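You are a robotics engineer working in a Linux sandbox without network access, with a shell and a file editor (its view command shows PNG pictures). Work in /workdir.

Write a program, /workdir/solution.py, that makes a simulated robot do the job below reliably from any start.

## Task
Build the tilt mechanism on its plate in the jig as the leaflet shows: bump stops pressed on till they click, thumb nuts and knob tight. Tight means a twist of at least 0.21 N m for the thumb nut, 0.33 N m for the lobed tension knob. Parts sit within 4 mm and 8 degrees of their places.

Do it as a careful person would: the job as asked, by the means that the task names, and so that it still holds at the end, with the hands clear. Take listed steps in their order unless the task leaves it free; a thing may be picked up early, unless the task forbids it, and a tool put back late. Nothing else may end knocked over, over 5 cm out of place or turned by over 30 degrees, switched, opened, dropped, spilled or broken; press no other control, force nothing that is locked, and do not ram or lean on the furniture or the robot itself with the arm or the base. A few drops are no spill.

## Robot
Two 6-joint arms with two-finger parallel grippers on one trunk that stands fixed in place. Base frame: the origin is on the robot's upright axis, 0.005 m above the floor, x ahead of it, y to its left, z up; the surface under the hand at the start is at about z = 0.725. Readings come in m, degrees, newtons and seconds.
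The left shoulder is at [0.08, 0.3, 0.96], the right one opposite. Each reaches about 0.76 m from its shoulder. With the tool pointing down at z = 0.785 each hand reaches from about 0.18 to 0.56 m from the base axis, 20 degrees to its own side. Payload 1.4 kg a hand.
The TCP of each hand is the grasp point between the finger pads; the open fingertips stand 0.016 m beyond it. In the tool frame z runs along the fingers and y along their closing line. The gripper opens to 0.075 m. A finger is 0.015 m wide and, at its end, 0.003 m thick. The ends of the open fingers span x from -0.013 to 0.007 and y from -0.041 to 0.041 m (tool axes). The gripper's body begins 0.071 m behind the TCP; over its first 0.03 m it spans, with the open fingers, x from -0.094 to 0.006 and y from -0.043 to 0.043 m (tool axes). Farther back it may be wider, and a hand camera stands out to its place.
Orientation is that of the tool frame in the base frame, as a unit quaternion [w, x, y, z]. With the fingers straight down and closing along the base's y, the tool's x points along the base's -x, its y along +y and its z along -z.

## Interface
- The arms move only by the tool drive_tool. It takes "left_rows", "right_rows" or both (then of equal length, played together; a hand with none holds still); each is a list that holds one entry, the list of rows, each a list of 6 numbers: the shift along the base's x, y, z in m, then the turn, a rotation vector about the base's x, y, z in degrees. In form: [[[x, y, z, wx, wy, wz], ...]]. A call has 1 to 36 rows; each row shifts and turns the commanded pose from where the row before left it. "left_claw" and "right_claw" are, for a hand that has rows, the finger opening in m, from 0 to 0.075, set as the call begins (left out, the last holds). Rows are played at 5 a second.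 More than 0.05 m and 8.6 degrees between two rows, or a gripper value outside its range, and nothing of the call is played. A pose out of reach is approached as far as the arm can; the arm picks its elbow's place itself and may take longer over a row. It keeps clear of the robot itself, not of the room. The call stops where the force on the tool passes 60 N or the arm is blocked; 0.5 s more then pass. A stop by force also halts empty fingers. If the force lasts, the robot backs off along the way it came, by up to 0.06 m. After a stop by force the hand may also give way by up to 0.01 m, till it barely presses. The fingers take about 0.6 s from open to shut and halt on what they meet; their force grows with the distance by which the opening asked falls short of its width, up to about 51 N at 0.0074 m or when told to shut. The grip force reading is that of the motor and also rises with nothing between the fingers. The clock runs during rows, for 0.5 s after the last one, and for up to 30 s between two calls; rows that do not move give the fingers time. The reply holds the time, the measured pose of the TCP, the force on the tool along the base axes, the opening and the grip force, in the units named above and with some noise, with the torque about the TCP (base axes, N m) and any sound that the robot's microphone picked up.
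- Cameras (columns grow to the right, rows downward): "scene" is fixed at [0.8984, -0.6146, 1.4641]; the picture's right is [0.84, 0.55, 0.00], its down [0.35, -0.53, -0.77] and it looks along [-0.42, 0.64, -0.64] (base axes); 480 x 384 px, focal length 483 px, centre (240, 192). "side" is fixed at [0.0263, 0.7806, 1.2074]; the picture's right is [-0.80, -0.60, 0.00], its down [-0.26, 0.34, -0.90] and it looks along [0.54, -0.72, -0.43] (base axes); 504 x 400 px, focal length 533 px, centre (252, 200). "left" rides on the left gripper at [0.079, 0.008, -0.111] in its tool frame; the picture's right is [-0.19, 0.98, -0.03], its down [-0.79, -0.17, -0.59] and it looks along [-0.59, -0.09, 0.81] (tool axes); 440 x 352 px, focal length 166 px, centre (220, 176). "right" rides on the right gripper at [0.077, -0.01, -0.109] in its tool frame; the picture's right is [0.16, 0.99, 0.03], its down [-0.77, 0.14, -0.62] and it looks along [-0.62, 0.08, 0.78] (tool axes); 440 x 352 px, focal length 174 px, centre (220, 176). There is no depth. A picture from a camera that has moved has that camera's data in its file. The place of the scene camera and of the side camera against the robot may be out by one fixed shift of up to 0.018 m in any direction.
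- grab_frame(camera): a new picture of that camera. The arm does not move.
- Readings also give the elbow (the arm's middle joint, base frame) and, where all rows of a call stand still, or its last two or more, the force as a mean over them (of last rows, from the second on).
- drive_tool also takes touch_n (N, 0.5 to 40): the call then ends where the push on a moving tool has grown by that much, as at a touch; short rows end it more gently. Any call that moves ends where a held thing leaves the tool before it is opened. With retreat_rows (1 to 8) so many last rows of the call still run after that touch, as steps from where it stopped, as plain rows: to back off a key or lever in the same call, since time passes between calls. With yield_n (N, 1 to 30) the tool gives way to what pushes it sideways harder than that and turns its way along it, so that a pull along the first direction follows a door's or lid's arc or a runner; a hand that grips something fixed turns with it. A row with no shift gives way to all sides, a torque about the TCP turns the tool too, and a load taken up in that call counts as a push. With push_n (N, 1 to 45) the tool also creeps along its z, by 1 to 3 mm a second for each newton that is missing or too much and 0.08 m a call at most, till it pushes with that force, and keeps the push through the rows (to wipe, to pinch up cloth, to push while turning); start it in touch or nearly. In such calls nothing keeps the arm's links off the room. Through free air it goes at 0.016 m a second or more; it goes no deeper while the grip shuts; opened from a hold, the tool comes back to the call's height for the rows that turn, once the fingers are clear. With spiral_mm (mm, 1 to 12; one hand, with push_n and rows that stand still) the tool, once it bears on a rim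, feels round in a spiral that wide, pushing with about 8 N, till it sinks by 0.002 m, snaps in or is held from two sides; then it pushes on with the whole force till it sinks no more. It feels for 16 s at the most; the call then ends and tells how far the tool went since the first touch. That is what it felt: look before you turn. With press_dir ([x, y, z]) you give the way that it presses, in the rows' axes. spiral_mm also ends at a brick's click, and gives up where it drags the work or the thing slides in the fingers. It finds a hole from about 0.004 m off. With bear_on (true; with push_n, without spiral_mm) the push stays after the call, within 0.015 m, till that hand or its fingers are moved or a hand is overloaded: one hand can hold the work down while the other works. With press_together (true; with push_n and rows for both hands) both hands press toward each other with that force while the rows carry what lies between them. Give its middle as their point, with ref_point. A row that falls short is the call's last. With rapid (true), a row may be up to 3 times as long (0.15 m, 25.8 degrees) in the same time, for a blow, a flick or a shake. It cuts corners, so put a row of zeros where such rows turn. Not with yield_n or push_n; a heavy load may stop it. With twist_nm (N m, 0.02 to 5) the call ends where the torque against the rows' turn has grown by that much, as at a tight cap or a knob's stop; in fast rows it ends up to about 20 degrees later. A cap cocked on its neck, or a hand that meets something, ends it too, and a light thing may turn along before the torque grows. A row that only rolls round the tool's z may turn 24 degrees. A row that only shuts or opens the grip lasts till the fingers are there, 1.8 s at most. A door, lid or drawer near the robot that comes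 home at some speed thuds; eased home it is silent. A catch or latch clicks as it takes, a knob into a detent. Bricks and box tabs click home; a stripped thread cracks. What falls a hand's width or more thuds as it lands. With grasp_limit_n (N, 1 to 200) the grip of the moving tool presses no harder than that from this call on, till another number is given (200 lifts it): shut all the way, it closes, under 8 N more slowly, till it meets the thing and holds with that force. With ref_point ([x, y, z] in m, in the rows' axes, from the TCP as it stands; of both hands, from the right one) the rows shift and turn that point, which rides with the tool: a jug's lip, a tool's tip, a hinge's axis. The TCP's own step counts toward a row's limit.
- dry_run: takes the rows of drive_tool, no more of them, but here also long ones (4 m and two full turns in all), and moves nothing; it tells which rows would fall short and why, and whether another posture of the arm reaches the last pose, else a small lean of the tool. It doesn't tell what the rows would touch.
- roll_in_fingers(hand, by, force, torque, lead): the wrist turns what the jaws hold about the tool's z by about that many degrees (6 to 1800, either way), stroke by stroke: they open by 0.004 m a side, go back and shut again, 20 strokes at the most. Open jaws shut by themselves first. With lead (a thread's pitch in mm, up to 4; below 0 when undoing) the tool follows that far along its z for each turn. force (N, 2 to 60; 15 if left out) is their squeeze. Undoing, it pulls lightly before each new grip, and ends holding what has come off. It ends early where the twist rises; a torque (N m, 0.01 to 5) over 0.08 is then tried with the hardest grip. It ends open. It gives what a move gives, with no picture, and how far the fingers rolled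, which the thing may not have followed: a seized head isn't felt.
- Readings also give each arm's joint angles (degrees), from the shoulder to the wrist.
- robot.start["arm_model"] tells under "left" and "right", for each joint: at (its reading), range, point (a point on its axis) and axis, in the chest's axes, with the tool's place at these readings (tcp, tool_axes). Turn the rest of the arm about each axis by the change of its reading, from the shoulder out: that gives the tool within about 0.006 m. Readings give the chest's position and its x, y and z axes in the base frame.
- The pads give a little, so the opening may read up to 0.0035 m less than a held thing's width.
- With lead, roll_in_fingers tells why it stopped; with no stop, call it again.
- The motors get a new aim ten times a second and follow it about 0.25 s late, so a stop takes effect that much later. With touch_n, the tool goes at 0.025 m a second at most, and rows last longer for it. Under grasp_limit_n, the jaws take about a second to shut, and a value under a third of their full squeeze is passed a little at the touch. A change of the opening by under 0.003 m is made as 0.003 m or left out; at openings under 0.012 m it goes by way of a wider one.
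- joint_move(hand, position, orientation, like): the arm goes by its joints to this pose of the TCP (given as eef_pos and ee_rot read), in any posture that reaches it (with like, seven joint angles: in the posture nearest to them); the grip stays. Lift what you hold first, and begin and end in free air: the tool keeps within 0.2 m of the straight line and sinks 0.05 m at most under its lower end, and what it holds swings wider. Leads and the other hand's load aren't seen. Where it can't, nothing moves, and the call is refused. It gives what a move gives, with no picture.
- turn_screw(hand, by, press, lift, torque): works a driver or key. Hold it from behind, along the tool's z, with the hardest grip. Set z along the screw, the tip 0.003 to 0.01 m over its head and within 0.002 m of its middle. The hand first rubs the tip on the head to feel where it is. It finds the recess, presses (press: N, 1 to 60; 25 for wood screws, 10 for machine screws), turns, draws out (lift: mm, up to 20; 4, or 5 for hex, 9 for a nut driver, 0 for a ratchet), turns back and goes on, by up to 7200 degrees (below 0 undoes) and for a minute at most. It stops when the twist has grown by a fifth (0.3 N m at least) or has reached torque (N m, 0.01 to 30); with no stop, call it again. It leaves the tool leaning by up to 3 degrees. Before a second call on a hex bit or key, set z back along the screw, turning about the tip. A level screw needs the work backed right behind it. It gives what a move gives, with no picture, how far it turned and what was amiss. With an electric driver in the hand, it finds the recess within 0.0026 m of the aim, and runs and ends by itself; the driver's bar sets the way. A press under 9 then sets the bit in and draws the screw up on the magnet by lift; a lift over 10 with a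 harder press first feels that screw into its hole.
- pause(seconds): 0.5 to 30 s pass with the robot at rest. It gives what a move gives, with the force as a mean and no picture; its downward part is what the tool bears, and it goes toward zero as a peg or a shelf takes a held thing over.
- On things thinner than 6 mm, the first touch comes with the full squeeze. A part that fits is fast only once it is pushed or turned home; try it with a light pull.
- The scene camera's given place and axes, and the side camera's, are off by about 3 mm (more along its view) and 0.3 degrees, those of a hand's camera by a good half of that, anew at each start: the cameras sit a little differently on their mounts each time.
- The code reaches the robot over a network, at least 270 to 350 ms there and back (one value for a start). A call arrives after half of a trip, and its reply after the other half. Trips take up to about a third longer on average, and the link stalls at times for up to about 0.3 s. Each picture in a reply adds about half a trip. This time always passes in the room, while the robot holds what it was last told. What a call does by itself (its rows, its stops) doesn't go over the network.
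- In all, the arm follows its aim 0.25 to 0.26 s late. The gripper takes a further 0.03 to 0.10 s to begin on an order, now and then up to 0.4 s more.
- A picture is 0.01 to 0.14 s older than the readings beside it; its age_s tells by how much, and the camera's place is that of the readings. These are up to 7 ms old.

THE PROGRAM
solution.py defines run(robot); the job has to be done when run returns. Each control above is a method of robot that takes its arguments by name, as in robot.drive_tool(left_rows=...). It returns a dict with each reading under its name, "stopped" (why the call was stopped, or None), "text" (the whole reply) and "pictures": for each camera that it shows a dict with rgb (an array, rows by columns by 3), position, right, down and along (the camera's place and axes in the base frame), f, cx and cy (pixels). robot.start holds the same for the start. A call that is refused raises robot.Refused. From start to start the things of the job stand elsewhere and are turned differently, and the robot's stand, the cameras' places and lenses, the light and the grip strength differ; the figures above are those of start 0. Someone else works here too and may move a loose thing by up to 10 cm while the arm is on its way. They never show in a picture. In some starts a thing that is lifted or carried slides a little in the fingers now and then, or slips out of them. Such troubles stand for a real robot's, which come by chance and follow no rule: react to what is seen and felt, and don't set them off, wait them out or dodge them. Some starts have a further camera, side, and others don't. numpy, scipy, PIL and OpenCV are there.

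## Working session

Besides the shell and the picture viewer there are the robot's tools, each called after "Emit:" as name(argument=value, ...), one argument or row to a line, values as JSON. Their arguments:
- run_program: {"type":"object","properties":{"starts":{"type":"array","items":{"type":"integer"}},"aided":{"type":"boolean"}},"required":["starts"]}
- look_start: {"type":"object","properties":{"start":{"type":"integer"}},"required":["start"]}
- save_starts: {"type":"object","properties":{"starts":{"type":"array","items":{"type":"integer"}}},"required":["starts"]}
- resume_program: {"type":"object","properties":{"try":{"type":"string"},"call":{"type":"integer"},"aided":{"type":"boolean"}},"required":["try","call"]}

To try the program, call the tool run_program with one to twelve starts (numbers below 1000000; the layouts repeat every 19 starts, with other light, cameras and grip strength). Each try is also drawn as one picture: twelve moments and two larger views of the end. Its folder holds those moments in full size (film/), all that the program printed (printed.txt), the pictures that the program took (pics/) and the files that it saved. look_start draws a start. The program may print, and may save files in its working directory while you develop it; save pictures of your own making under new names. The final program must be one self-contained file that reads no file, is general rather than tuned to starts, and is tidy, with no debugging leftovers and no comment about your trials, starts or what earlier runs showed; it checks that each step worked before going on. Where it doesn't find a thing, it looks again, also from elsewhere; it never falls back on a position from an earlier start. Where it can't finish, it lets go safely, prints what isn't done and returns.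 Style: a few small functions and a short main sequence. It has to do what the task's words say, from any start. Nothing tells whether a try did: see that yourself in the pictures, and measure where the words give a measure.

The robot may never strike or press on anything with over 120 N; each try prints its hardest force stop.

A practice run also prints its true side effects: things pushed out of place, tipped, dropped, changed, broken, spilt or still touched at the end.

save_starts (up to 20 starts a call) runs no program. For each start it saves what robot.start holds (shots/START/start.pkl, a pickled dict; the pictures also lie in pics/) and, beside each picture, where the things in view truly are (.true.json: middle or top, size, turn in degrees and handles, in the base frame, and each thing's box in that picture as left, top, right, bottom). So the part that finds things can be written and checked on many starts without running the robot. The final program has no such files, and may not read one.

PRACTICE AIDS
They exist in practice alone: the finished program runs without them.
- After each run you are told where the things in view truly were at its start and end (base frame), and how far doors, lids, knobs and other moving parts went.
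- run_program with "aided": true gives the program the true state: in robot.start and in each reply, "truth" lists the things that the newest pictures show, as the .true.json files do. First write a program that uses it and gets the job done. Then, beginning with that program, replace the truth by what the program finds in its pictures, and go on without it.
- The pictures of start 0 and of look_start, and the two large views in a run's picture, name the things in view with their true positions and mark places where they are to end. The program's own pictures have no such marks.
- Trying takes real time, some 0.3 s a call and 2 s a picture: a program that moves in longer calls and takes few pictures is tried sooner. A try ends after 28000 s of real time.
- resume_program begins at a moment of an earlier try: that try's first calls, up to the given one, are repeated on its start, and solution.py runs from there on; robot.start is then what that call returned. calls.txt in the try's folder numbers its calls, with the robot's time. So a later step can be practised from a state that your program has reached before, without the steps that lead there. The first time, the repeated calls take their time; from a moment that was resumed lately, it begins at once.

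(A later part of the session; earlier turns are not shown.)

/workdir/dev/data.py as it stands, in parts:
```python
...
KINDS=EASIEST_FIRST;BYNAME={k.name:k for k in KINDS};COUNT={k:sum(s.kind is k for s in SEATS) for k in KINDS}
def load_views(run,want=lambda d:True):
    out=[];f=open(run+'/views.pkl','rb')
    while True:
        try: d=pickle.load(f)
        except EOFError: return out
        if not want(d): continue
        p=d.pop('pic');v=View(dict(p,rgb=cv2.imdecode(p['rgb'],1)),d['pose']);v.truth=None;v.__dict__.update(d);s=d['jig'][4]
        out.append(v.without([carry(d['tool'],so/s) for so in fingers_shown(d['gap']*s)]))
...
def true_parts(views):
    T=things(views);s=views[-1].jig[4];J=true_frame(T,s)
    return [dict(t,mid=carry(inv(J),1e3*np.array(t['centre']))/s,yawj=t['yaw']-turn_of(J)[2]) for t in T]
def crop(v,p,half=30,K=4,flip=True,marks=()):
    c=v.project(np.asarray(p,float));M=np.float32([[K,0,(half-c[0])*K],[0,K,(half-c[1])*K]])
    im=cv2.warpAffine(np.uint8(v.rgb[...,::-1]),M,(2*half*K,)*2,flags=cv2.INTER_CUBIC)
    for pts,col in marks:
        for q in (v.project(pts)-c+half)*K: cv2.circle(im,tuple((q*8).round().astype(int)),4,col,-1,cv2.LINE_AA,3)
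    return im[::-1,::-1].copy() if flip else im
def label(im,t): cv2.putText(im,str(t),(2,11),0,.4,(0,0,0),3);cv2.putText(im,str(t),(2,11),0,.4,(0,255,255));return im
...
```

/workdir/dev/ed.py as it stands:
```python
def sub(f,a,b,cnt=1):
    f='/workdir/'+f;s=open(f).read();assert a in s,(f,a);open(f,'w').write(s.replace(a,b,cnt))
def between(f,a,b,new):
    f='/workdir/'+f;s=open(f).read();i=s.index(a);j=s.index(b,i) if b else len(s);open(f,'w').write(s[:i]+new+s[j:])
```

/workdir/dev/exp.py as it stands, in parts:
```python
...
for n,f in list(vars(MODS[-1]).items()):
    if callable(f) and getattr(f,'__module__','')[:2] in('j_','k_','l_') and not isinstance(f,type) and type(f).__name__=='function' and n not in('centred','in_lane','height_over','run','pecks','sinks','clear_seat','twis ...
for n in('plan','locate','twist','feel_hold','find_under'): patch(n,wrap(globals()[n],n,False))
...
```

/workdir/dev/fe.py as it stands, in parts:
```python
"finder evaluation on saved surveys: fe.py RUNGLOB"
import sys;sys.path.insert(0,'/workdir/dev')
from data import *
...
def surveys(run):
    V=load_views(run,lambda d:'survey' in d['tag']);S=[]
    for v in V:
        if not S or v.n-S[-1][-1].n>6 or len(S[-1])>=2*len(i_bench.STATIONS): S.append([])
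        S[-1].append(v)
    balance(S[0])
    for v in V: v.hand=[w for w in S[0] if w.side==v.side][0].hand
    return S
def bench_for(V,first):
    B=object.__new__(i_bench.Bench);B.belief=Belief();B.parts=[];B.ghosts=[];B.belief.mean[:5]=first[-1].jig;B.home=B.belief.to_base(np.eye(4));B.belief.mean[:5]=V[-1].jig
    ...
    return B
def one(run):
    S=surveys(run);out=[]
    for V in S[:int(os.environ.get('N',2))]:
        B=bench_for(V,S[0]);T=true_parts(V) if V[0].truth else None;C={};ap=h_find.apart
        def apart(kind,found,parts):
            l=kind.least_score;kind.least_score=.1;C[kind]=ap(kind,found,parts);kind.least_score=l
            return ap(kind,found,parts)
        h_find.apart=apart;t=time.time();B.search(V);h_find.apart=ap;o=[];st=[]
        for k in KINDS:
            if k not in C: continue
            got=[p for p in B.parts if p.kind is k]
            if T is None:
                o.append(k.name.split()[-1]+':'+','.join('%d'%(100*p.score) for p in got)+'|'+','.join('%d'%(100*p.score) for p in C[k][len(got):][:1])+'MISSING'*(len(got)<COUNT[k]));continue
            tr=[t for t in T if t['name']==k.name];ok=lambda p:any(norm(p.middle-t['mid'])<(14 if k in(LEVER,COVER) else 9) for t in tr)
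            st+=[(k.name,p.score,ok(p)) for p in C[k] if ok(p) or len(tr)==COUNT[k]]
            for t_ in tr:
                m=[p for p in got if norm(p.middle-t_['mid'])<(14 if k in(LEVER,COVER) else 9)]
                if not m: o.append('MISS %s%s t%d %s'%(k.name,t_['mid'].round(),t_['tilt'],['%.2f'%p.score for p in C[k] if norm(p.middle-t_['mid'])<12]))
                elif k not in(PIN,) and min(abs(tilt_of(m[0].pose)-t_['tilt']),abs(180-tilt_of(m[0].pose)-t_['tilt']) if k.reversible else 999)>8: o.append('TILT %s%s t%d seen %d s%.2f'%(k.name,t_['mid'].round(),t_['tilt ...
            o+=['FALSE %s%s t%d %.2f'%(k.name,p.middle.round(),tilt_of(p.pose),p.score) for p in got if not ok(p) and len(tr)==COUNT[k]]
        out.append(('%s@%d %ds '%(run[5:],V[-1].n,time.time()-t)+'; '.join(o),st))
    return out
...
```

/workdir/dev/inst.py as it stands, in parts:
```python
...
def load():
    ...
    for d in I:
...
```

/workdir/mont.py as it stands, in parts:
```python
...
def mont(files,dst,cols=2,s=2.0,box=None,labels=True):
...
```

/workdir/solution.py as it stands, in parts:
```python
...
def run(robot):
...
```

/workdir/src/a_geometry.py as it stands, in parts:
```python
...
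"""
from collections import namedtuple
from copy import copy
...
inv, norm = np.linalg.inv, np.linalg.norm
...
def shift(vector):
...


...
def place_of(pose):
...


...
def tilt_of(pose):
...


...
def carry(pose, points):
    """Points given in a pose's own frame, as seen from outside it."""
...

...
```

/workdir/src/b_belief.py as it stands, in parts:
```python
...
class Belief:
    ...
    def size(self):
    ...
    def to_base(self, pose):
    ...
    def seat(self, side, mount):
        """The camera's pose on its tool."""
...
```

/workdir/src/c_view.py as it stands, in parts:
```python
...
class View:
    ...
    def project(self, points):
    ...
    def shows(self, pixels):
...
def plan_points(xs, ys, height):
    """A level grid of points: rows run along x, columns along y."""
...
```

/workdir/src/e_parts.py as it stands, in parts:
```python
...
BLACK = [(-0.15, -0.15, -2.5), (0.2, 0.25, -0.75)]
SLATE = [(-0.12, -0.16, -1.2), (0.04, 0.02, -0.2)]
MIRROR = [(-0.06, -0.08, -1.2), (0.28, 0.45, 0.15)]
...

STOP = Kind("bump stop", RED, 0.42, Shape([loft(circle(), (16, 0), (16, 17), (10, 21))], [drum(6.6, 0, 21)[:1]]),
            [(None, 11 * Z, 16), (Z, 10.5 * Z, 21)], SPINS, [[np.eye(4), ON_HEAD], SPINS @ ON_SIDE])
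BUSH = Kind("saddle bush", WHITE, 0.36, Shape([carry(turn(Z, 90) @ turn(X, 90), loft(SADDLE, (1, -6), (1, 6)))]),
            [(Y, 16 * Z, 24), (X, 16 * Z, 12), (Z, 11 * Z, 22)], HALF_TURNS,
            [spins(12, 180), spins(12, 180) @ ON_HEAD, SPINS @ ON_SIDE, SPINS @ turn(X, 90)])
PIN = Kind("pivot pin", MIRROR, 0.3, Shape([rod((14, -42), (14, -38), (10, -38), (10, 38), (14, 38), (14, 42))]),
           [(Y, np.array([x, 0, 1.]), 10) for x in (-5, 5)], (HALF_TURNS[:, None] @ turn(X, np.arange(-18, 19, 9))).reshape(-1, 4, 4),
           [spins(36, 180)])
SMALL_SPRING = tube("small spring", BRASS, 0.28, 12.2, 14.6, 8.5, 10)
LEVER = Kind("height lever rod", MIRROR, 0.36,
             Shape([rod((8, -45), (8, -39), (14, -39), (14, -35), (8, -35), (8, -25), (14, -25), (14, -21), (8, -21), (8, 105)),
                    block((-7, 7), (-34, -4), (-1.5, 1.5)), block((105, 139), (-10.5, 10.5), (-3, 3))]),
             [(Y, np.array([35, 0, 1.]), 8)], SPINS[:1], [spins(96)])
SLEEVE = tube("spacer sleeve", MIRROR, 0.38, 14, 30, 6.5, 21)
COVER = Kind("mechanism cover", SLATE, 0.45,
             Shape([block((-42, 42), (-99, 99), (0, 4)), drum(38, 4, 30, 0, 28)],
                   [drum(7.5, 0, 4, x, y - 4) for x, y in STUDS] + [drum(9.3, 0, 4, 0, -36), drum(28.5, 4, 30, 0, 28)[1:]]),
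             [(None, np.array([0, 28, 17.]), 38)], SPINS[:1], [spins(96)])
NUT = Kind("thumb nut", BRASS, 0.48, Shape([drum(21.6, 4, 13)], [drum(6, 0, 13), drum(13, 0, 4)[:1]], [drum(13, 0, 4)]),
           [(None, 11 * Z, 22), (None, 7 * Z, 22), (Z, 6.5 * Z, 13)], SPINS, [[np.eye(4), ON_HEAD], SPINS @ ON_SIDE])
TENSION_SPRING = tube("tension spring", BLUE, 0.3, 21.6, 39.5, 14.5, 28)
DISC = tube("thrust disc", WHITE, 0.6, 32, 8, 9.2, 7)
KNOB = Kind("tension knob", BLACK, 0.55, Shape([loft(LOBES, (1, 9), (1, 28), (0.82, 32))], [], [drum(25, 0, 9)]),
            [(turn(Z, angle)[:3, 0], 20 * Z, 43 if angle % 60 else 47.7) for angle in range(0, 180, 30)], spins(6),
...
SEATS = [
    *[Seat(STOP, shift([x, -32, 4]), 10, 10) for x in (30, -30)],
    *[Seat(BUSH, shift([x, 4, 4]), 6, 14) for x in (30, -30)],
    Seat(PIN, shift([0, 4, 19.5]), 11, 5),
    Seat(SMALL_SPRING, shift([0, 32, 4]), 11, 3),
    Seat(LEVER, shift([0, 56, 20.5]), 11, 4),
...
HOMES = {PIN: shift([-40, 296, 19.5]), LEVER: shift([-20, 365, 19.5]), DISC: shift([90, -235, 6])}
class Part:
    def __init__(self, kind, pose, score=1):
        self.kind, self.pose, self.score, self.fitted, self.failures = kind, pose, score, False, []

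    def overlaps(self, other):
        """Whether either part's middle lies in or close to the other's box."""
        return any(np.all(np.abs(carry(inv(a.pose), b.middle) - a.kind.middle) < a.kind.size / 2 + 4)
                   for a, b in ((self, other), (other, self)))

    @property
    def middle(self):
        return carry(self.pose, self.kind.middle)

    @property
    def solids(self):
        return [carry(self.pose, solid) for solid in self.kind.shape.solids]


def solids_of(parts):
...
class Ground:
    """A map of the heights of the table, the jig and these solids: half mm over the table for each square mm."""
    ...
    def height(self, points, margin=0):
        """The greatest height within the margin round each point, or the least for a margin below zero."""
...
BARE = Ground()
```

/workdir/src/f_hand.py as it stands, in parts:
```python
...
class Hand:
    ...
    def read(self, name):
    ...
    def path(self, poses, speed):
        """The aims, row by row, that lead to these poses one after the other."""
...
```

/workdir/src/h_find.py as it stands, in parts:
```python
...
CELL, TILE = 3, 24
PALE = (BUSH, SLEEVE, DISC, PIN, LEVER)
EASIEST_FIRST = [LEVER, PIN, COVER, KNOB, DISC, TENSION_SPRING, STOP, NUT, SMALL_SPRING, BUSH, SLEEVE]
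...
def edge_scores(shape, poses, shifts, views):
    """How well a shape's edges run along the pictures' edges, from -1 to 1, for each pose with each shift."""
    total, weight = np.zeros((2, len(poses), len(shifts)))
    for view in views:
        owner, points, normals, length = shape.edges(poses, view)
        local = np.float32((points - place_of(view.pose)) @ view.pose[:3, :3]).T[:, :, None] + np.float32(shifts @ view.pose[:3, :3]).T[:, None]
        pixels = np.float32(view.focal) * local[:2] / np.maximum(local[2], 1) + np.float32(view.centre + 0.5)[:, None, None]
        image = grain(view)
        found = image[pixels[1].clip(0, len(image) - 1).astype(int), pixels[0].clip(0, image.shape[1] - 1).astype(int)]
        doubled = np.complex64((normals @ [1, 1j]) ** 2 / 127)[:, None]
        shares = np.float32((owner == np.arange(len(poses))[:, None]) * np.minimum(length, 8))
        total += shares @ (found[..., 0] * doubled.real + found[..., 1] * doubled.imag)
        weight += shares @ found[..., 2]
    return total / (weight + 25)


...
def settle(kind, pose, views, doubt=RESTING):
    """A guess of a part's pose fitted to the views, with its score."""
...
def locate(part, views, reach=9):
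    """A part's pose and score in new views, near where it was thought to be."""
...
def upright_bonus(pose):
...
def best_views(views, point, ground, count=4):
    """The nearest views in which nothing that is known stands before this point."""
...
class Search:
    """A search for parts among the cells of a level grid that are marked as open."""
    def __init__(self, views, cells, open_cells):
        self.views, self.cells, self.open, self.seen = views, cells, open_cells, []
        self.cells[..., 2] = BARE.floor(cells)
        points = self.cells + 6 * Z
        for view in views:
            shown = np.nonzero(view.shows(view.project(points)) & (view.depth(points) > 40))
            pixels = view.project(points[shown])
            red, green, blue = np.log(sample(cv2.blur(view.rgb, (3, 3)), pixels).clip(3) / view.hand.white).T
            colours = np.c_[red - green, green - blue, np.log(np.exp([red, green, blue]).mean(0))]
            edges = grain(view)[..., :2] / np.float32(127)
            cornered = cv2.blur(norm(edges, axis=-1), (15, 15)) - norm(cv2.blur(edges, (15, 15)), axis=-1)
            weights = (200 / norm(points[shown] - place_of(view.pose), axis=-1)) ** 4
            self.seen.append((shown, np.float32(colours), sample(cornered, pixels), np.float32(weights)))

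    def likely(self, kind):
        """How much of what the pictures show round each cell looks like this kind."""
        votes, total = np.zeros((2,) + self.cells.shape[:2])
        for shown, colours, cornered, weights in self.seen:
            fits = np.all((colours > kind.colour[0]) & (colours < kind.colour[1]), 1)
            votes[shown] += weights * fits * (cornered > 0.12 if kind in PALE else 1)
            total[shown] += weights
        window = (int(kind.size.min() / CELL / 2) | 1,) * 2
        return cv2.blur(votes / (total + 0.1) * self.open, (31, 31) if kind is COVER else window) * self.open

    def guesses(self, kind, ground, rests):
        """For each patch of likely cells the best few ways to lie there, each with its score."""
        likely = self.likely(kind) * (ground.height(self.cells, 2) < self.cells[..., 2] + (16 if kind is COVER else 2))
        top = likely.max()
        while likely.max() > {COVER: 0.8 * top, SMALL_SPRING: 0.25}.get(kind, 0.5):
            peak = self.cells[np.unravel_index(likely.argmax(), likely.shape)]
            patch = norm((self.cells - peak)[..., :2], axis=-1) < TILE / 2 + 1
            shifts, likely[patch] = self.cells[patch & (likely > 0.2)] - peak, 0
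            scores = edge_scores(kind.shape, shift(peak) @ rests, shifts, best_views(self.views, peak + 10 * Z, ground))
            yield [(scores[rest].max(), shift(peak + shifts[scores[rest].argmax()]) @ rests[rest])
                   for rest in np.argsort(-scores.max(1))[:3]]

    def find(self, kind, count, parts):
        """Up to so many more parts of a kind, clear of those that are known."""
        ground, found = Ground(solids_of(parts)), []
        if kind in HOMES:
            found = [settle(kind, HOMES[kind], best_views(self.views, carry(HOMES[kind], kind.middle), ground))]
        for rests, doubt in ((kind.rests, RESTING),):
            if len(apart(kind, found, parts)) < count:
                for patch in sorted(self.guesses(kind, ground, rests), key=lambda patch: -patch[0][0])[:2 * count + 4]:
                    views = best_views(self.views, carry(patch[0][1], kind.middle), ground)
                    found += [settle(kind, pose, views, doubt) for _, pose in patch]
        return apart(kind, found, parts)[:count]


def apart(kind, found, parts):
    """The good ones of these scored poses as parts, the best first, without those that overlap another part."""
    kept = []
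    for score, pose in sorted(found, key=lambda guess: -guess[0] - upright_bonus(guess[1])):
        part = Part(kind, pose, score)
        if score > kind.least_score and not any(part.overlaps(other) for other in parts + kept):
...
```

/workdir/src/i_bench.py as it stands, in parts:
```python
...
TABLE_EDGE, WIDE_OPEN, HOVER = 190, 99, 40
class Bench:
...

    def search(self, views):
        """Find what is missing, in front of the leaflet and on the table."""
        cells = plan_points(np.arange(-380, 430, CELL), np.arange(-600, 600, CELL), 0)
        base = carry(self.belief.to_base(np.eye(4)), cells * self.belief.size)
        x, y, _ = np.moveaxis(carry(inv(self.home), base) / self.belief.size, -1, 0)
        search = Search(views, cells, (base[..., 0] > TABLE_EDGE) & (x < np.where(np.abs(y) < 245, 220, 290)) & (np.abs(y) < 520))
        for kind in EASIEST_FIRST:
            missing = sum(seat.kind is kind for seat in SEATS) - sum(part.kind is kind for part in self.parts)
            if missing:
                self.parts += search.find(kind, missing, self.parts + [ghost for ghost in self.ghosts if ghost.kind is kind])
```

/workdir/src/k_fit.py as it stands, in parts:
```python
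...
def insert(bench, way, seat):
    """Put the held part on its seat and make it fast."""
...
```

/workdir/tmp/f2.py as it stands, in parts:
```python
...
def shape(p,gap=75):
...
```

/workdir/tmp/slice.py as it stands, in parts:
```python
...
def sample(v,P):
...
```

```bash
cd /workdir && python3 - <<'E'
import sys;sys.path.insert(0,'dev')
from ed import *
sub('src/h_find.py','''        doubled = np.complex64((normals @ [1, 1j]) ** 2 / 127)[:, None]
        shares = np.float32((owner == np.arange(len(poses))[:, None]) * np.minimum(length, 8))
''','''        shares = np.float32((owner == np.arange(len(poses))[:, None]) * np.minimum(length, 8))
        doubled = (normals @ [1, 1j]) ** 2
        bias = (0.8 * shares @ doubled / (shares.sum(1) + 1))[owner]
        doubled = np.complex64((doubled - bias) / (1 - np.abs(bias) ** 2) / 127)[:, None]
''')
sub('src/h_find.py','''"""How well a shape's edges run along the pictures' edges, from -1 to 1, for each pose with each shift."""''','''"""How well a shape's edges run along the pictures' edges, from -1 to 1, for each pose with each shift.

    Edges in the shape's main direction count less, as any straight line would match those.
    """''')
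between('src/h_find.py','    def likely(self, kind):',None,'''    def likely(self, kind):
        """How much of what the pictures show round each cell looks like this kind, or at least like some small thing."""
        votes, total = np.zeros((2,) + self.cells.shape[:2])
        for shown, colours, cornered, weights in self.seen:
            fits = np.all((colours > kind.colour[0]) & (colours < kind.colour[1]), 1)
            votes[shown] += weights * np.maximum(fits * (cornered if kind in PALE else 1), 0.22 * cornered)
            total[shown] += weights
        window = (int(kind.size.min() / CELL / 2) | 1,) * 2
        likely = cv2.blur(votes / (total + 0.1) * self.open, (31, 31) if kind is COVER else window) * self.open
        return likely * np.where(self.cells[..., 2] < 0, 0.5, 1) if kind is COVER else likely

    def guesses(self, kind, ground, least):
        """For each patch of likely cells that has not been tried yet the best few ways to lie there, each with its score."""
        likely = self.likely(kind) * (ground.height(self.cells, 2) < self.cells[..., 2] + (16 if kind is COVER else 2))
        least *= {COVER: 1.6 * likely.max(), SMALL_SPRING: 0.5}.get(kind, 1)
        for _ in range(120):
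            index = np.unravel_index((likely * self.untried[kind]).argmax(), likely.shape)
            if likely[index] < max(least, 0.15):
                break
            peak = self.cells[index]
            patch = (norm((self.cells - peak)[..., :2], axis=-1) < TILE / 2 + 1) & self.untried[kind]
            shifts, self.untried[kind][patch] = self.cells[patch & (likely > 0.3 * likely[index])] - peak, False
            scores = edge_scores(kind.shape, shift(peak) @ kind.rests, shifts, best_views(self.views, peak + 10 * Z, ground))
            yield [(scores[rest].max(), shift(peak + shifts[scores[rest].argmax()]) @ kind.rests[rest])
                   for rest in np.argsort(-scores.max(1))[:3]]

    def find(self, kind, count, parts, least):
        """Guesses at the so many parts of a kind that are missing, where they are at least this likely; the best first."""
        ground, found = Ground(solids_of(parts)), self.found[kind]
        if kind in HOMES:
            found += [settle(kind, HOMES[kind], best_views(self.views, carry(HOMES[kind], kind.middle), ground))]
        if not any(kind in HOMES and part.sure for part in apart(kind, found, parts)):
            for patch in sorted(self.guesses(kind, ground, least), key=lambda patch: -patch[0][0])[:2 * count + 4]:
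                views = best_views(self.views, carry(patch[0][1], kind.middle), ground)
                found += [settle(kind, pose, views) for _, pose in patch]
        return apart(kind, found, parts)


def apart(kind, found, parts):
    """The fair ones of these scored poses as parts, the best first, without those that overlap the jig or another part."""
    kept = []
    for score, pose in sorted(found, key=lambda guess: -guess[0] - upright_bonus(guess[1])):
        part = Part(kind, pose, score)
        sunk = kind not in HOMES and part.middle[2] < BARE.height(part.middle, -1) + 2
        if score > kind.sure_score / 2 and not sunk and not any(part.overlaps(other) for other in parts + kept):
            kept.append(part)
    return kept
''')
sub('src/h_find.py',"sample(cornered, pixels), np","sample(cornered, pixels) > 0.12, np")
sub('src/h_find.py',"        self.cells[..., 2] = BARE","        self.found, self.untried = defaultdict(list), defaultdict(open_cells.copy)\n        self.cells[..., 2] = BARE")
sub('src/a_geometry.py','import namedtuple','import defaultdict, namedtuple')
s=open('src/e_parts.py').read().replace('least_score','sure_score')
for a,b in [('RED, 0.42','RED, 0.55'),('WHITE, 0.36','WHITE, 0.45'),('MIRROR, 0.3,','MIRROR, 0.3,'),('BRASS, 0.28','BRASS, 0.45'),('MIRROR, 0.36','MIRROR, 0.34'),('MIRROR, 0.38','MIRROR, 0.54'),('SLATE, 0.45','SLATE, 0.55'),('BRASS, 0.48','BRASS, 0.6'),('BLUE, 0.3,','BLUE, 0.48,'),('WHITE, 0.6,','WHITE, 0.66,'),('BLACK, 0.55','BLACK, 0.62')]:
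    assert a in s,a;s=s.replace(a,b)
s=s.replace('''    @property
    def middle(self):
        return carry(self.pose''','''    @property
    def sure(self):
        return self.score > self.kind.sure_score

    @property
    def middle(self):
        return carry(self.pose''').replace("SLATE = [(-0.12, -0.16, -1.2), (0.04, 0.02, -0.2)]","SLATE = [(-0.12, -0.16, -1.2), (0.04, 0.02, 0.1)]")
open('src/e_parts.py','w').write(s)
between('src/i_bench.py','    def search(self, views):',None,'''    def missing(self, *kinds):
        return sum(seat.kind in kinds for seat in SEATS) - sum(part.kind in kinds for part in self.parts)

    def search(self, views):
        """Find what is missing, in front of the leaflet and on the table: first what is plain, then the rest from close by."""
        cells = plan_points(np.arange(-380, 430, CELL), np.arange(-600, 600, CELL), 0)
        base = carry(self.belief.to_base(np.eye(4)), cells * self.belief.size)
        x, y, _ = np.moveaxis(carry(inv(self.home), base) / self.belief.size, -1, 0)
        search = Search(views, cells, (base[..., 0] > TABLE_EDGE) & (x < np.where(np.abs(y) < 245, 220, 290)) & (np.abs(y) < 560))
        for kind in filter(self.missing, EASIEST_FIRST):
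            self.parts += [part for part in self.guesses(search, kind, 0.5) if part.sure][:self.missing(kind)]
        for kind in filter(self.missing, EASIEST_FIRST):
            for part in self.guesses(search, kind, 0.2)[:self.missing(kind) + 3]:
                if self.missing(kind) and self.confirms(part, views):
                    self.parts.append(part)

    def guesses(self, search, kind, least):
        return search.find(kind, self.missing(kind), self.parts + [ghost for ghost in self.ghosts if ghost.kind is kind], least)
''')
between('dev/fe.py','def one(run):',None,'''def one(run):
    S=surveys(run);out=[]
    for V in S[:int(os.environ.get('N',2))]:
        B=bench_for(V,S[0]);T=true_parts(V) if V[0].truth else None;weak=[]
        def confirms(p,views): weak.append(p);return False
        B.confirms=confirms;t=time.process_time();B.search(V);o=[]
        for k in KINDS:
            got=[p for p in B.parts if p.kind is k and not p.fitted];tr=[x for x in T or [] if x['name']==k.name]
            ok=lambda p:'' if not T else '+' if any(norm(p.middle-x['mid'])<(14 if k in(LEVER,COVER) else 9) for x in tr) else '-' if len(tr)==COUNT[k] else '?'
            w=['%d%s%st%d'%(100*p.score,ok(p),str(p.middle[:2].round().astype(int).tolist()).replace(' ',''),tilt_of(p.pose)) for p in weak if p.kind is k]
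            if B.missing(k) or '-' in map(ok,got) or os.environ.get('ALL'): o.append(k.name.split()[-1]+':'+','.join('%d%s'%(100*p.score,ok(p).strip('+')) for p in got)+('|%d:'%B.missing(k)+' '.join(w))*(B.missing(k)>0))
            o+=['MISS %s%s t%d'%(k.name,x['mid'].round(),x['tilt']) for x in tr if not any(norm(p.middle-x['mid'])<(14 if k in(LEVER,COVER) else 9) for p in B.parts+weak if p.kind is k)]
        out.append('%s@%d %ds '%(run[5:],V[-1].n,time.process_time()-t)+'; '.join(o))
        pickle.dump([[(p.kind.name,p.pose,p.score) for p in L] for L in(B.parts,weak)],open(run+'/fe_%d.pkl'%V[-1].n,'wb'))
    return out
if __name__=='__main__':
    for out in Pool(2).imap(one,sorted(r for g in sys.argv[1:] for r in glob.glob('runs/'+g))): print('\\n'.join(out))
''')
sub('dev/fe.py',"lambda d:'survey' in d['tag']","lambda d:d['tag'].endswith('survey')")
E
time ALL=1 python3 dev/fe.py '013_*'
```

```text
013_start0@54 22s rod:47; pin:36; cover:79; knob:85; disc:87; spring:48; stop:63,62; nut:79,77,76,75; spring:|1:32[-127,48]t0 37[-37,353]t90 34[-8,351]t96 29[-128,-240]t91; bush:|2:42[85,217]t1 30[-128,222]t0 25[216,-118]t87 24[38,-390]t89 23[195,-174]t89; sleeve:61,59,58|1:52[9,199]t0 49[-9,345]t90 32[20,385]t92 31[41,385]t91
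013_start0@206 24s rod:49; pin:|1:29[-39,296]t1 29[360,-94]t1 26[-50,291]t1 24[22,357]t0; cover:74; knob:84; disc:84; spring:66; stop:73,64; nut:80,78,72,71; spring:57; bush:48,46; sleeve:71,67,66,57
013_start10@54 25s rod:52; pin:36; cover:81; knob:|1:82[195,-285]t6; disc:83; spring:53; stop:77,70; nut:81,75,73,64; spring:|1:40[120,306]t0 34[-127,-29]t92 25[-145,-30]t1 30[75,259]t90; bush:56|1:30[-137,-29]t4 26[9,349]t91 26[-41,347]t86 24[215,201]t90; sleeve:69,64,64,63
013_start10@213 16s rod:53; pin:30; cover:83; knob:86; disc:78; spring:65; stop:78,77; nut:80,79,77,75; spring:47; bush:60,51; sleeve:76,75,69,65
013_start18@54 20s rod:42; pin:44; cover:72; knob:89; disc:77; spring:66; stop:74,72; nut:84,78,75,74; spring:56; bush:62,52; sleeve:71,63,59|1:42[218,59]t89 39[29,-324]t90 33[192,-68]t91 32[192,207]t90
013_start18@246 22s rod:55; pin:34; cover:73; knob:87; disc:72; spring:78; stop:80,80; nut:81,79,73,73; spring:51; bush:60,45; sleeve:70,65,64|1:39[307,-70]t0 41[171,388]t93 38[329,41]t89
013_start21@54 20s rod:49; pin:35; cover:73; knob:|1:86[180,-267]t1; disc:83; spring:68; stop:75,68; nut:77,70,69|1:54[-131,-363]t1 52[124,362]t88; spring:54; bush:59,58; sleeve:67,67,63,64
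013_start21@262 30s rod:48; pin:|1:30[-27,287]t0 27[-80,-404]t0 23[-8,328]t0 23[-91,65]t1; cover:70; knob:76; disc:85; spring:71; stop:75,75; nut:79,75,72,70; spring:51; bush:60|1:39[116,302]t0 24[-114,10]t2 22[377,230]t2 26[1,354]t86; sleeve:72,70,65,64
013_start25@54 15s rod:42; pin:34; cover:73; knob:85; disc:86; spring:61; stop:74,71; nut:80,76,74,73; spring:55; bush:50,48; sleeve:77,72,69,63
013_start25@262 24s rod:53; pin:|1:28[-39,296]t1 28[-49,291]t0 25[-114,218]t0 25[6,324]t0; cover:78; knob:90; disc:83; spring:70; stop:74,69; nut:83,81,79,76; spring:62; bush:53,49; sleeve:75,73,72,71
013_start27@54 22s rod:41; pin:39; cover:75; knob:89; disc:85; spring:67; stop:70|1:54[197,245]t90 29[62,269]t89 28[-127,51]t90; nut:82,82,79,79; spring:|1:43[61,273]t0 45[197,248]t88 31[90,-395]t85 30[79,-395]t86; bush:51|1:40[164,291]t1 23[59,276]t90 22[-78,-110]t86; sleeve:59,58,55,54
013_start27@167 19s rod:37; pin:30; cover:80; knob:86; disc:85; spring:72; stop:76,72; nut:82,82,80,76; spring:|1:40[62,274]t1 33[176,-394]t84 24[165,192]t0 29[82,292]t89; bush:53,47; sleeve:67,65|2:50[82,293]t0 49[166,192]t0 38[175,-386]t85 30[51,-387]t86 27[167,318]t89
013_start3@54 18s rod:48; pin:32; cover:80; knob:88; disc:81; spring:63; stop:78,72; nut:84,75,75,69; spring:|1:44[166,321]t0 27[-8,348]t0 29[-2,-394]t89 25[34,395]t97; bush:56,53; sleeve:69,69,59|1:64[157,262]t0 31[-8,344]t90 30[167,387]t95 30[11,349]t91
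013_start3@198 26s rod:47; pin:|1:28[-90,66]t0 28[-40,296]t1 24[-37,290]t0 23[-81,-260]t0; cover:77; knob:71; disc:82; spring:60; stop:77,74; nut:81,78,77,74; spring:|1:33[166,321]t0 35[122,361]t91 31[-92,110]t89 30[-113,-14]t96; bush:60,53; sleeve:72,70,69,64
013_start30@54 18s rod:47; pin:31; cover:79; knob:88; disc:77; spring:64; stop:68,66; nut:80,78,77,77; spring:54; bush:53,45; sleeve:67,64,60,59
013_start30@179 32s rod:50; pin:|1:32[-27,287]t1 27[17,357]t0 26[-40,295]t0 25[49,-147]t0; cover:80; knob:89; disc:87; spring:75; stop:81,67; nut:83,80,76,74; spring:58; bush:61|1:38[172,216]t0 23[175,240]t3 24[-115,-164]t94 24[46,-394]t87; sleeve:80,69,65,61
013_start4@54 18s rod:34; pin:36; cover:78; knob:85; disc:84; spring:66; stop:76,72; nut:80,79,73,68; spring:47; bush:56,49; sleeve:71,69,66,58
013_start4@210 19s rod:47; pin:33; cover:78; knob:82; disc:80; spring:70; stop:76,70; nut:79,79,75,73; spring:49; bush:57,50; sleeve:72,69,68,65
013_start7@54 31s rod:48; pin:|1:30[167,180]t1 26[214,205]t2 26[0,-223]t0 26[-38,299]t1; cover:77; knob:81; disc:78; spring:76; stop:71|1:54[-130,183]t88 32[-128,84]t89 31[-127,200]t90 28[173,325]t89; nut:84,82,81,80; spring:|1:40[180,325]t1 34[-135,181]t0 34[-83,-127]t91 31[79,268]t88; bush:55,54; sleeve:70,69|2:38[188,177]t0 36[190,-13]t0 35[221,148]t2 35[166,99]t91 31[-127,160]t87
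013_start7@245 22s rod:45; pin:33; cover:76; knob:83; disc:77; spring:68; stop:75,71; nut:83,81,78,77; spring:|1:44[289,245]t89 27[66,371]t91 27[79,221]t90 26[-11,345]t90; bush:64,54; sleeve:77,69,58|1:57[299,72]t0 32[-12,348]t89 28[170,385]t93 27[20,-235]t89
real	4m8.529s
user	7m28.753s
sys	0m6.954s
```

```bash
cd /workdir && python3 - <<'E'
import sys;sys.path.insert(0,'dev')
from ed import *
sub('src/h_find.py','''        bias = (0.8 * shares @ doubled / (shares.sum(1) + 1))[owner]
''','''        bias = (shares @ doubled / (shares.sum(1) + 1))[owner]
        bias /= np.maximum(np.abs(bias) / 0.3, 1)
''')
sub('src/h_find.py','for _ in range(120):','for _ in range(200):')
sub('src/h_find.py','''            found += [settle(kind, HOMES[kind], best_views(self.views, carry(HOMES[kind], kind.middle), ground))]
''','''            score, pose = settle(kind, HOMES[kind], best_views(self.views, carry(HOMES[kind], kind.middle), ground))
            found.append((2 * score, pose))
''')
sub('src/e_parts.py','MIRROR, 0.3,','MIRROR, 0.5,');sub('src/e_parts.py','MIRROR, 0.34,','MIRROR, 0.56,')
E
cat > tmp/f4.py <<'E'
import sys;sys.path.insert(0,'/workdir/dev')
from fe import *
from collections import defaultdict
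T=defaultdict(list);F=defaultdict(list);rng=np.random.default_rng(0)
for run in sorted(glob.glob('runs/013_*')):
    V=load_views(run,lambda d:d['tag'].endswith('find_under'))
    for v in V:
        P=[Part(BYNAME[n],p) for n,p,f in v.parts];p=min(P,key=lambda p:norm((p.middle-place_of(v.tool))[:2]))
        T[p.kind.name].append(locate(p,[v])[0])
    for f in glob.glob(run+'/fe_*.pkl'):
        n0=int(f.split('_')[-1][:-4]);sure,weak=pickle.load(open(f,'rb'));G=Ground(solids_of(Part(BYNAME[n],p) for n,p,s in sure))
        W=load_views(run,lambda d:n0<d['n']<n0+200 and not d['part'] and 'survey' not in d['tag'])
        for n,p,s in weak:
            p=Part(BYNAME[n],p,s);w=[v for v in best_views(W,p.middle,G,1) if norm(place_of(v.pose)-p.middle)<200]
            if w: r=locate(p,w,5);F[n].append('%s%s %d>%d'%(run[14:],str(p.middle[:2].round().astype(int).tolist()).replace(' ',''),100*s,100*r[0]))
for k in T: print(k,np.sort(np.array(T[k])*100).astype(int),'\n    ','; '.join(F[k]))
E
time python3 tmp/f4.py
```

```text
thumb nut [ 0 60 60 63 64 64 65 66 66 67 69 73 73 73 73 74 74 74 75 75 76 76 76 76 76 76 77 77 79] 
     21[-131,-363] 54>45
bump stop [16 50 53 58 59 59 60 62 62 62 62 63 63 63 63 63 63 64 64 64 65 65 65 65 65 65 65 66 66 66 66 67 67 67 67 68 68 68 68 68 69 70 70 70 70 70 70 71 71 71 72 72 72 73 74 78] 
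     27[197,245] 54>28; 27[-127,51] 28>24; 7[-130,183] 54>63; 7[-128,84] 32>10; 7[-127,200] 31>39
small spring [40 41 42 44 62] 
     0[-127,48] 32>35; 0[-128,-240] 29>43; 10[75,259] 30>35; 27[165,192] 24>23; 27[82,292] 29>25; 27[197,248] 45>28; 3[166,321] 33>38; 3[122,361] 35>27; 3[-92,110] 31>23; 3[-113,-14] 30>24; 7[-135,181] 34>13; 7[-83,-127] 34>34; 7[79,268] 31>40; 7[-11,345] 26>34
saddle bush [43 44 46 48 48 49 49 50 52 52 53 53 53 54 54 54 56 56 57 58 61 61 63] 
     0[-128,222] 30>51; 10[-41,347] 26>32; 21[116,302] 39>63; 27[164,291] 40>56; 30[172,216] 38>56
pivot pin [41 47 47 54] 
     21[-91,65] 23>22; 25[-114,218] 25>26; 3[-90,66] 28>16; 3[-40,296] 28>57; 3[-37,290] 24>29; 3[-81,-260] 23>14; 30[49,-147] 25>23; 7[0,-223] 26>25
height lever rod [45 46 58 62] 
     
spacer sleeve [13 49 49 56 58 59 61 61 62 62 62 63 63 63 64 64 65 67 68 68 69 69 69 69 70 71 71 73 74] 
     0[9,199] 52>55; 18[192,207] 32>21; 27[82,293] 50>64; 27[166,192] 49>73; 27[167,318] 27>18; 7[-127,160] 31>30; 7[-12,348] 32>35
mechanism cover [68 72 75 77] 
     
tension spring [68] 
     
real	0m9.277s
user	0m9.034s
sys	0m0.221s
```

```bash
cd /workdir && cat > tmp/f5.py <<'E'
import sys;sys.path.insert(0,'/workdir/dev')
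from fe import *
ims=[];keep=[]
for run in sorted(glob.glob('runs/013_*')):
    V=load_views(run);S=surveys(run)
    for name in('small spring','tension spring'):
        W=[v for v in V if v.n>S[1][-1].n and any(n==name and not f for n,p,f in v.parts) and v.part!=name]
        p=[Part(BYNAME[n],p) for n,p,f in W[0].parts if n==name][0];G=Ground(solids_of(Part(BYNAME[n],q) for n,q,f in W[0].parts if n!=name))
        a=best_views(W,p.middle,G,1);b=best_views(S[1],p.middle,G,1)
        for v in (a+b+b)[:2]: ims.append(label(crop(v,p.middle,*((15,6) if name[0]=='s' else (22,4))),'%s d%.0f %.2f'%(run[14:],norm(place_of(v.pose)-p.middle),settle(p.kind,p.pose,[v])[0]))[:176,:176])
mont(ims,'/workdir/tmp/a.png',8,1)
E
python3 tmp/f5.py
```

```text
(no output)
```

View /workdir/tmp/a.png

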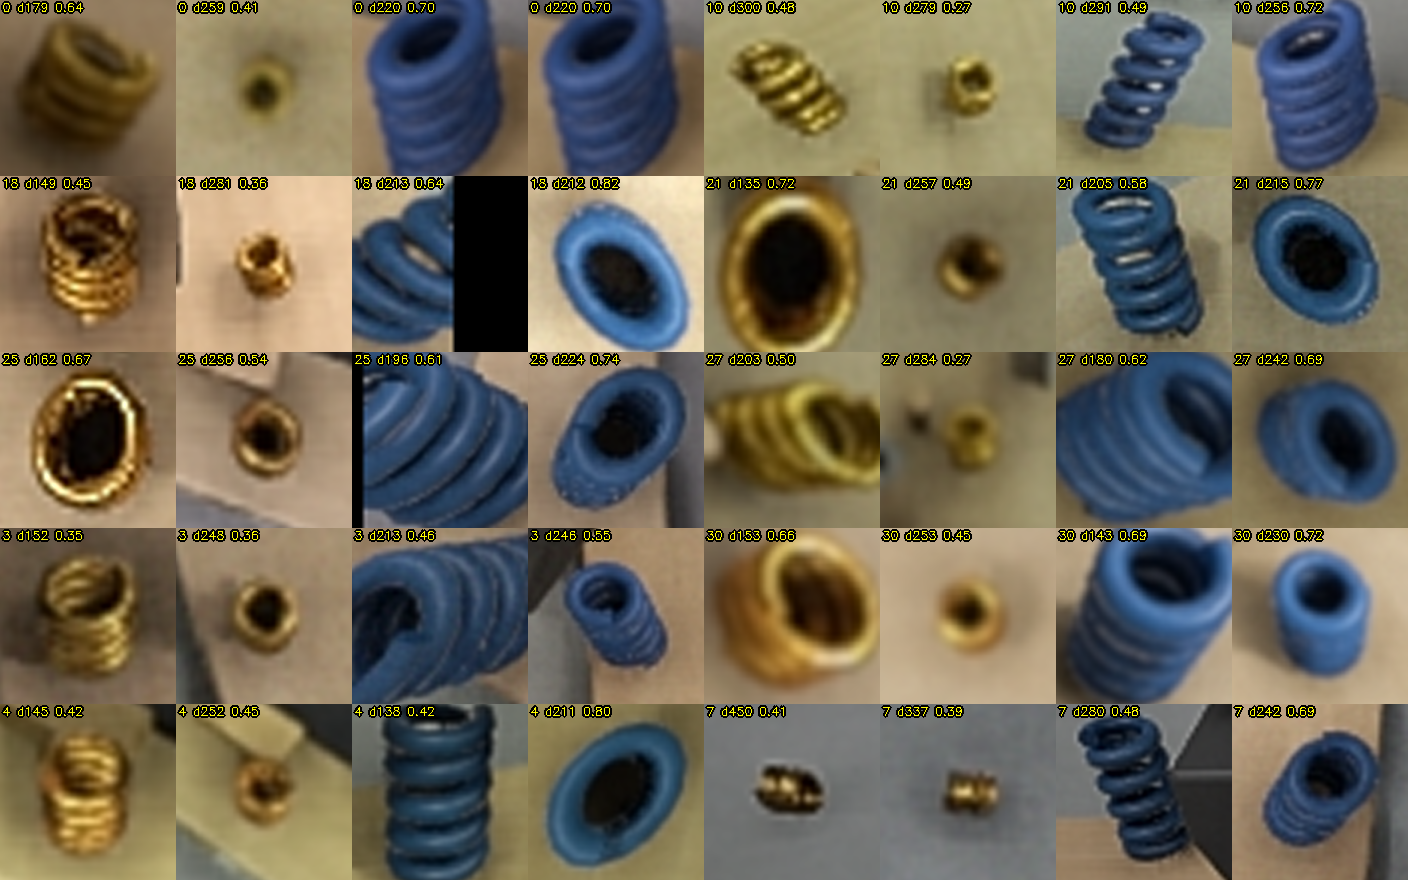

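```bash
cd /workdir && cat > tmp/f6.py <<'E'
import sys;sys.path.insert(0,'/workdir/dev')
from fe import *
from collections import defaultdict
O=defaultdict(list)
for run in sorted(glob.glob('runs/013_*')):
    S=surveys(run)
    for V in S[:2]:
        sure,weak=pickle.load(open(run+'/fe_%d.pkl'%V[-1].n,'rb'))
        for L,t in((sure,'S'),(weak,'w')):
          for n,p,s in L:
            if n not in('small spring','thumb nut','bump stop','saddle bush'): continue
            p=Part(BYNAME[n],p,s);W=best_views(V,p.middle,BARE);pts=carry(p.pose,p.kind.middle+.75*(p.kind.shape.points-p.kind.middle))
            r,g,b=np.concatenate([np.log(sample(cv2.blur(v.rgb,(3,3)),v.project(pts))[v.shows(v.project(pts))].clip(3)/v.hand.white) for v in W]).T
            c=np.c_[r-g,g-b,np.log(np.exp([r,g,b]).mean(0))];f=np.all((c>p.kind.colour[0])&(c<p.kind.colour[1]),1).mean()
            O[n].append((t,s,f,np.median(c,0),run[14:],p.middle[:2].round()))
for o in sorted(O['small spring'],key=lambda o:-o[3][1]): print(o[0],'%.2f %.2f'%o[1:3],*o[3:])
for n in('thumb nut','bump stop','saddle bush'): print(n,'sure',np.sort([o[2] for o in O[n] if o[0]=='S'])[:8],'weak',['%d/%d'%(100*o[1],100*o[2]) for o in O[n] if o[0]=='w'])
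E
python3 tmp/f6.py
```

```text
w 0.43 1.00 [ 0.29  0.94 -0.8 ] 27 [ 61. 273.]
S 0.51 0.99 [ 0.34  0.89 -0.8 ] 21 [  2. 180.]
w 0.40 0.95 [ 0.2   0.86 -0.67] 10 [120. 306.]
S 0.54 0.95 [ 0.32  0.86 -0.47] 21 [  0. 181.]
w 0.41 1.00 [ 0.28  0.84 -0.76] 27 [ 62. 274.]
S 0.48 1.00 [ 0.19  0.79 -0.53] 10 [119. 306.]
S 0.56 1.00 [ 0.31  0.78 -0.69] 18 [149. 246.]
w 0.46 0.01 [ 0.93  0.77 -0.77] 27 [197. 248.]
S 0.59 0.99 [ 0.28  0.74 -0.53] 30 [-98. 144.]
S 0.48 0.98 [ 0.33  0.74 -0.51] 4 [-105.   78.]
S 0.49 0.99 [ 0.32  0.72 -0.56] 4 [-105.   78.]
w 0.40 0.89 [ 0.28  0.72 -0.74] 7 [180. 325.]
w 0.34 0.00 [ 0.95  0.7  -0.65] 7 [-135.  181.]
S 0.55 0.89 [ 0.28  0.69 -0.39] 30 [-98. 143.]
S 0.51 0.96 [ 0.29  0.69 -0.6 ] 18 [149. 245.]
S 0.57 1.00 [ 0.2   0.69 -0.61] 0 [-95. 233.]
w 0.45 0.93 [ 0.3   0.67 -0.75] 3 [166. 321.]
S 0.63 0.96 [ 0.29  0.66 -0.7 ] 25 [-107.   78.]
S 0.56 0.98 [ 0.28  0.66 -0.65] 25 [-108.   77.]
w 0.32 0.73 [ 0.18  0.61 -0.71] 0 [-127.   48.]
w 0.33 0.69 [ 0.27  0.58 -0.79] 3 [166. 321.]
w 0.44 0.54 [ 0.22  0.47 -0.8 ] 7 [289. 245.]
w 0.34 0.17 [ 0.18  0.38 -1.09] 0 [ -8. 351.]
w 0.27 0.14 [ 0.28  0.37 -0.71] 7 [ 66. 371.]
w 0.31 0.10 [ 0.13  0.34 -0.24] 10 [ 75. 259.]
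w 0.35 0.00 [ 0.53  0.32 -0.72] 3 [122. 361.]
w 0.32 0.08 [ 0.22  0.31 -0.15] 7 [ 79. 268.]
w 0.27 0.05 [ 0.2   0.29 -0.04] 7 [ 79. 221.]
w 0.29 0.00 [ 0.22  0.29 -0.78] 27 [ 82. 292.]
w 0.35 0.00 [ 0.23  0.29 -0.36] 7 [ -83. -127.]
w 0.37 0.03 [ 0.15  0.29 -0.54] 0 [-37. 353.]
w 0.31 0.00 [ 0.14  0.27 -0.13] 27 [  90. -395.]
w 0.27 0.07 [ 0.22  0.27 -0.74] 7 [-11. 345.]
w 0.25 0.00 [ 0.21  0.26 -0.69] 27 [165. 192.]
w 0.28 0.00 [ 0.25  0.26 -1.1 ] 3 [ -8. 348.]
w 0.31 0.00 [ 0.13  0.24 -0.09] 27 [  79. -395.]
w 0.29 0.00 [ 0.17  0.23 -0.01] 3 [  -2. -394.]
w 0.34 0.00 [ 0.11  0.22 -0.07] 27 [ 176. -394.]
w 0.31 0.01 [0.15 0.2  0.05] 3 [-113.  -14.]
w 0.31 0.00 [ 0.2   0.18 -0.37] 3 [-92. 110.]
w 0.25 0.00 [ 0.15  0.16 -0.04] 3 [ 34. 395.]
w 0.30 0.00 [ 0.06  0.08 -0.45] 0 [-128. -240.]
w 0.35 0.00 [ 0.03  0.03 -0.13] 10 [-127.  -29.]
w 0.25 0.00 [ 0.02  0.01 -0.16] 10 [-145.  -30.]
thumb nut sure [0.28 0.29 0.3  0.36 0.38 0.39 0.46 0.53] weak ['54/97', '52/0']
bump stop sure [0.86 0.89 0.89 0.92 0.95 0.96 0.97 0.98] weak ['54/89', '29/0', '28/15', '54/94', '32/0', '31/7', '28/1']
saddle bush sure [0.7  0.7  0.8  0.82 0.83 0.83 0.85 0.85] weak ['42/80', '30/89', '25/50', '24/2', '23/61', '30/98', '26/15', '26/16', '24/100', '39/86', '24/12', '22/85', '26/9', '40/78', '23/0', '22/6', '38/98', '23/52', '24/65', '24/59']
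```

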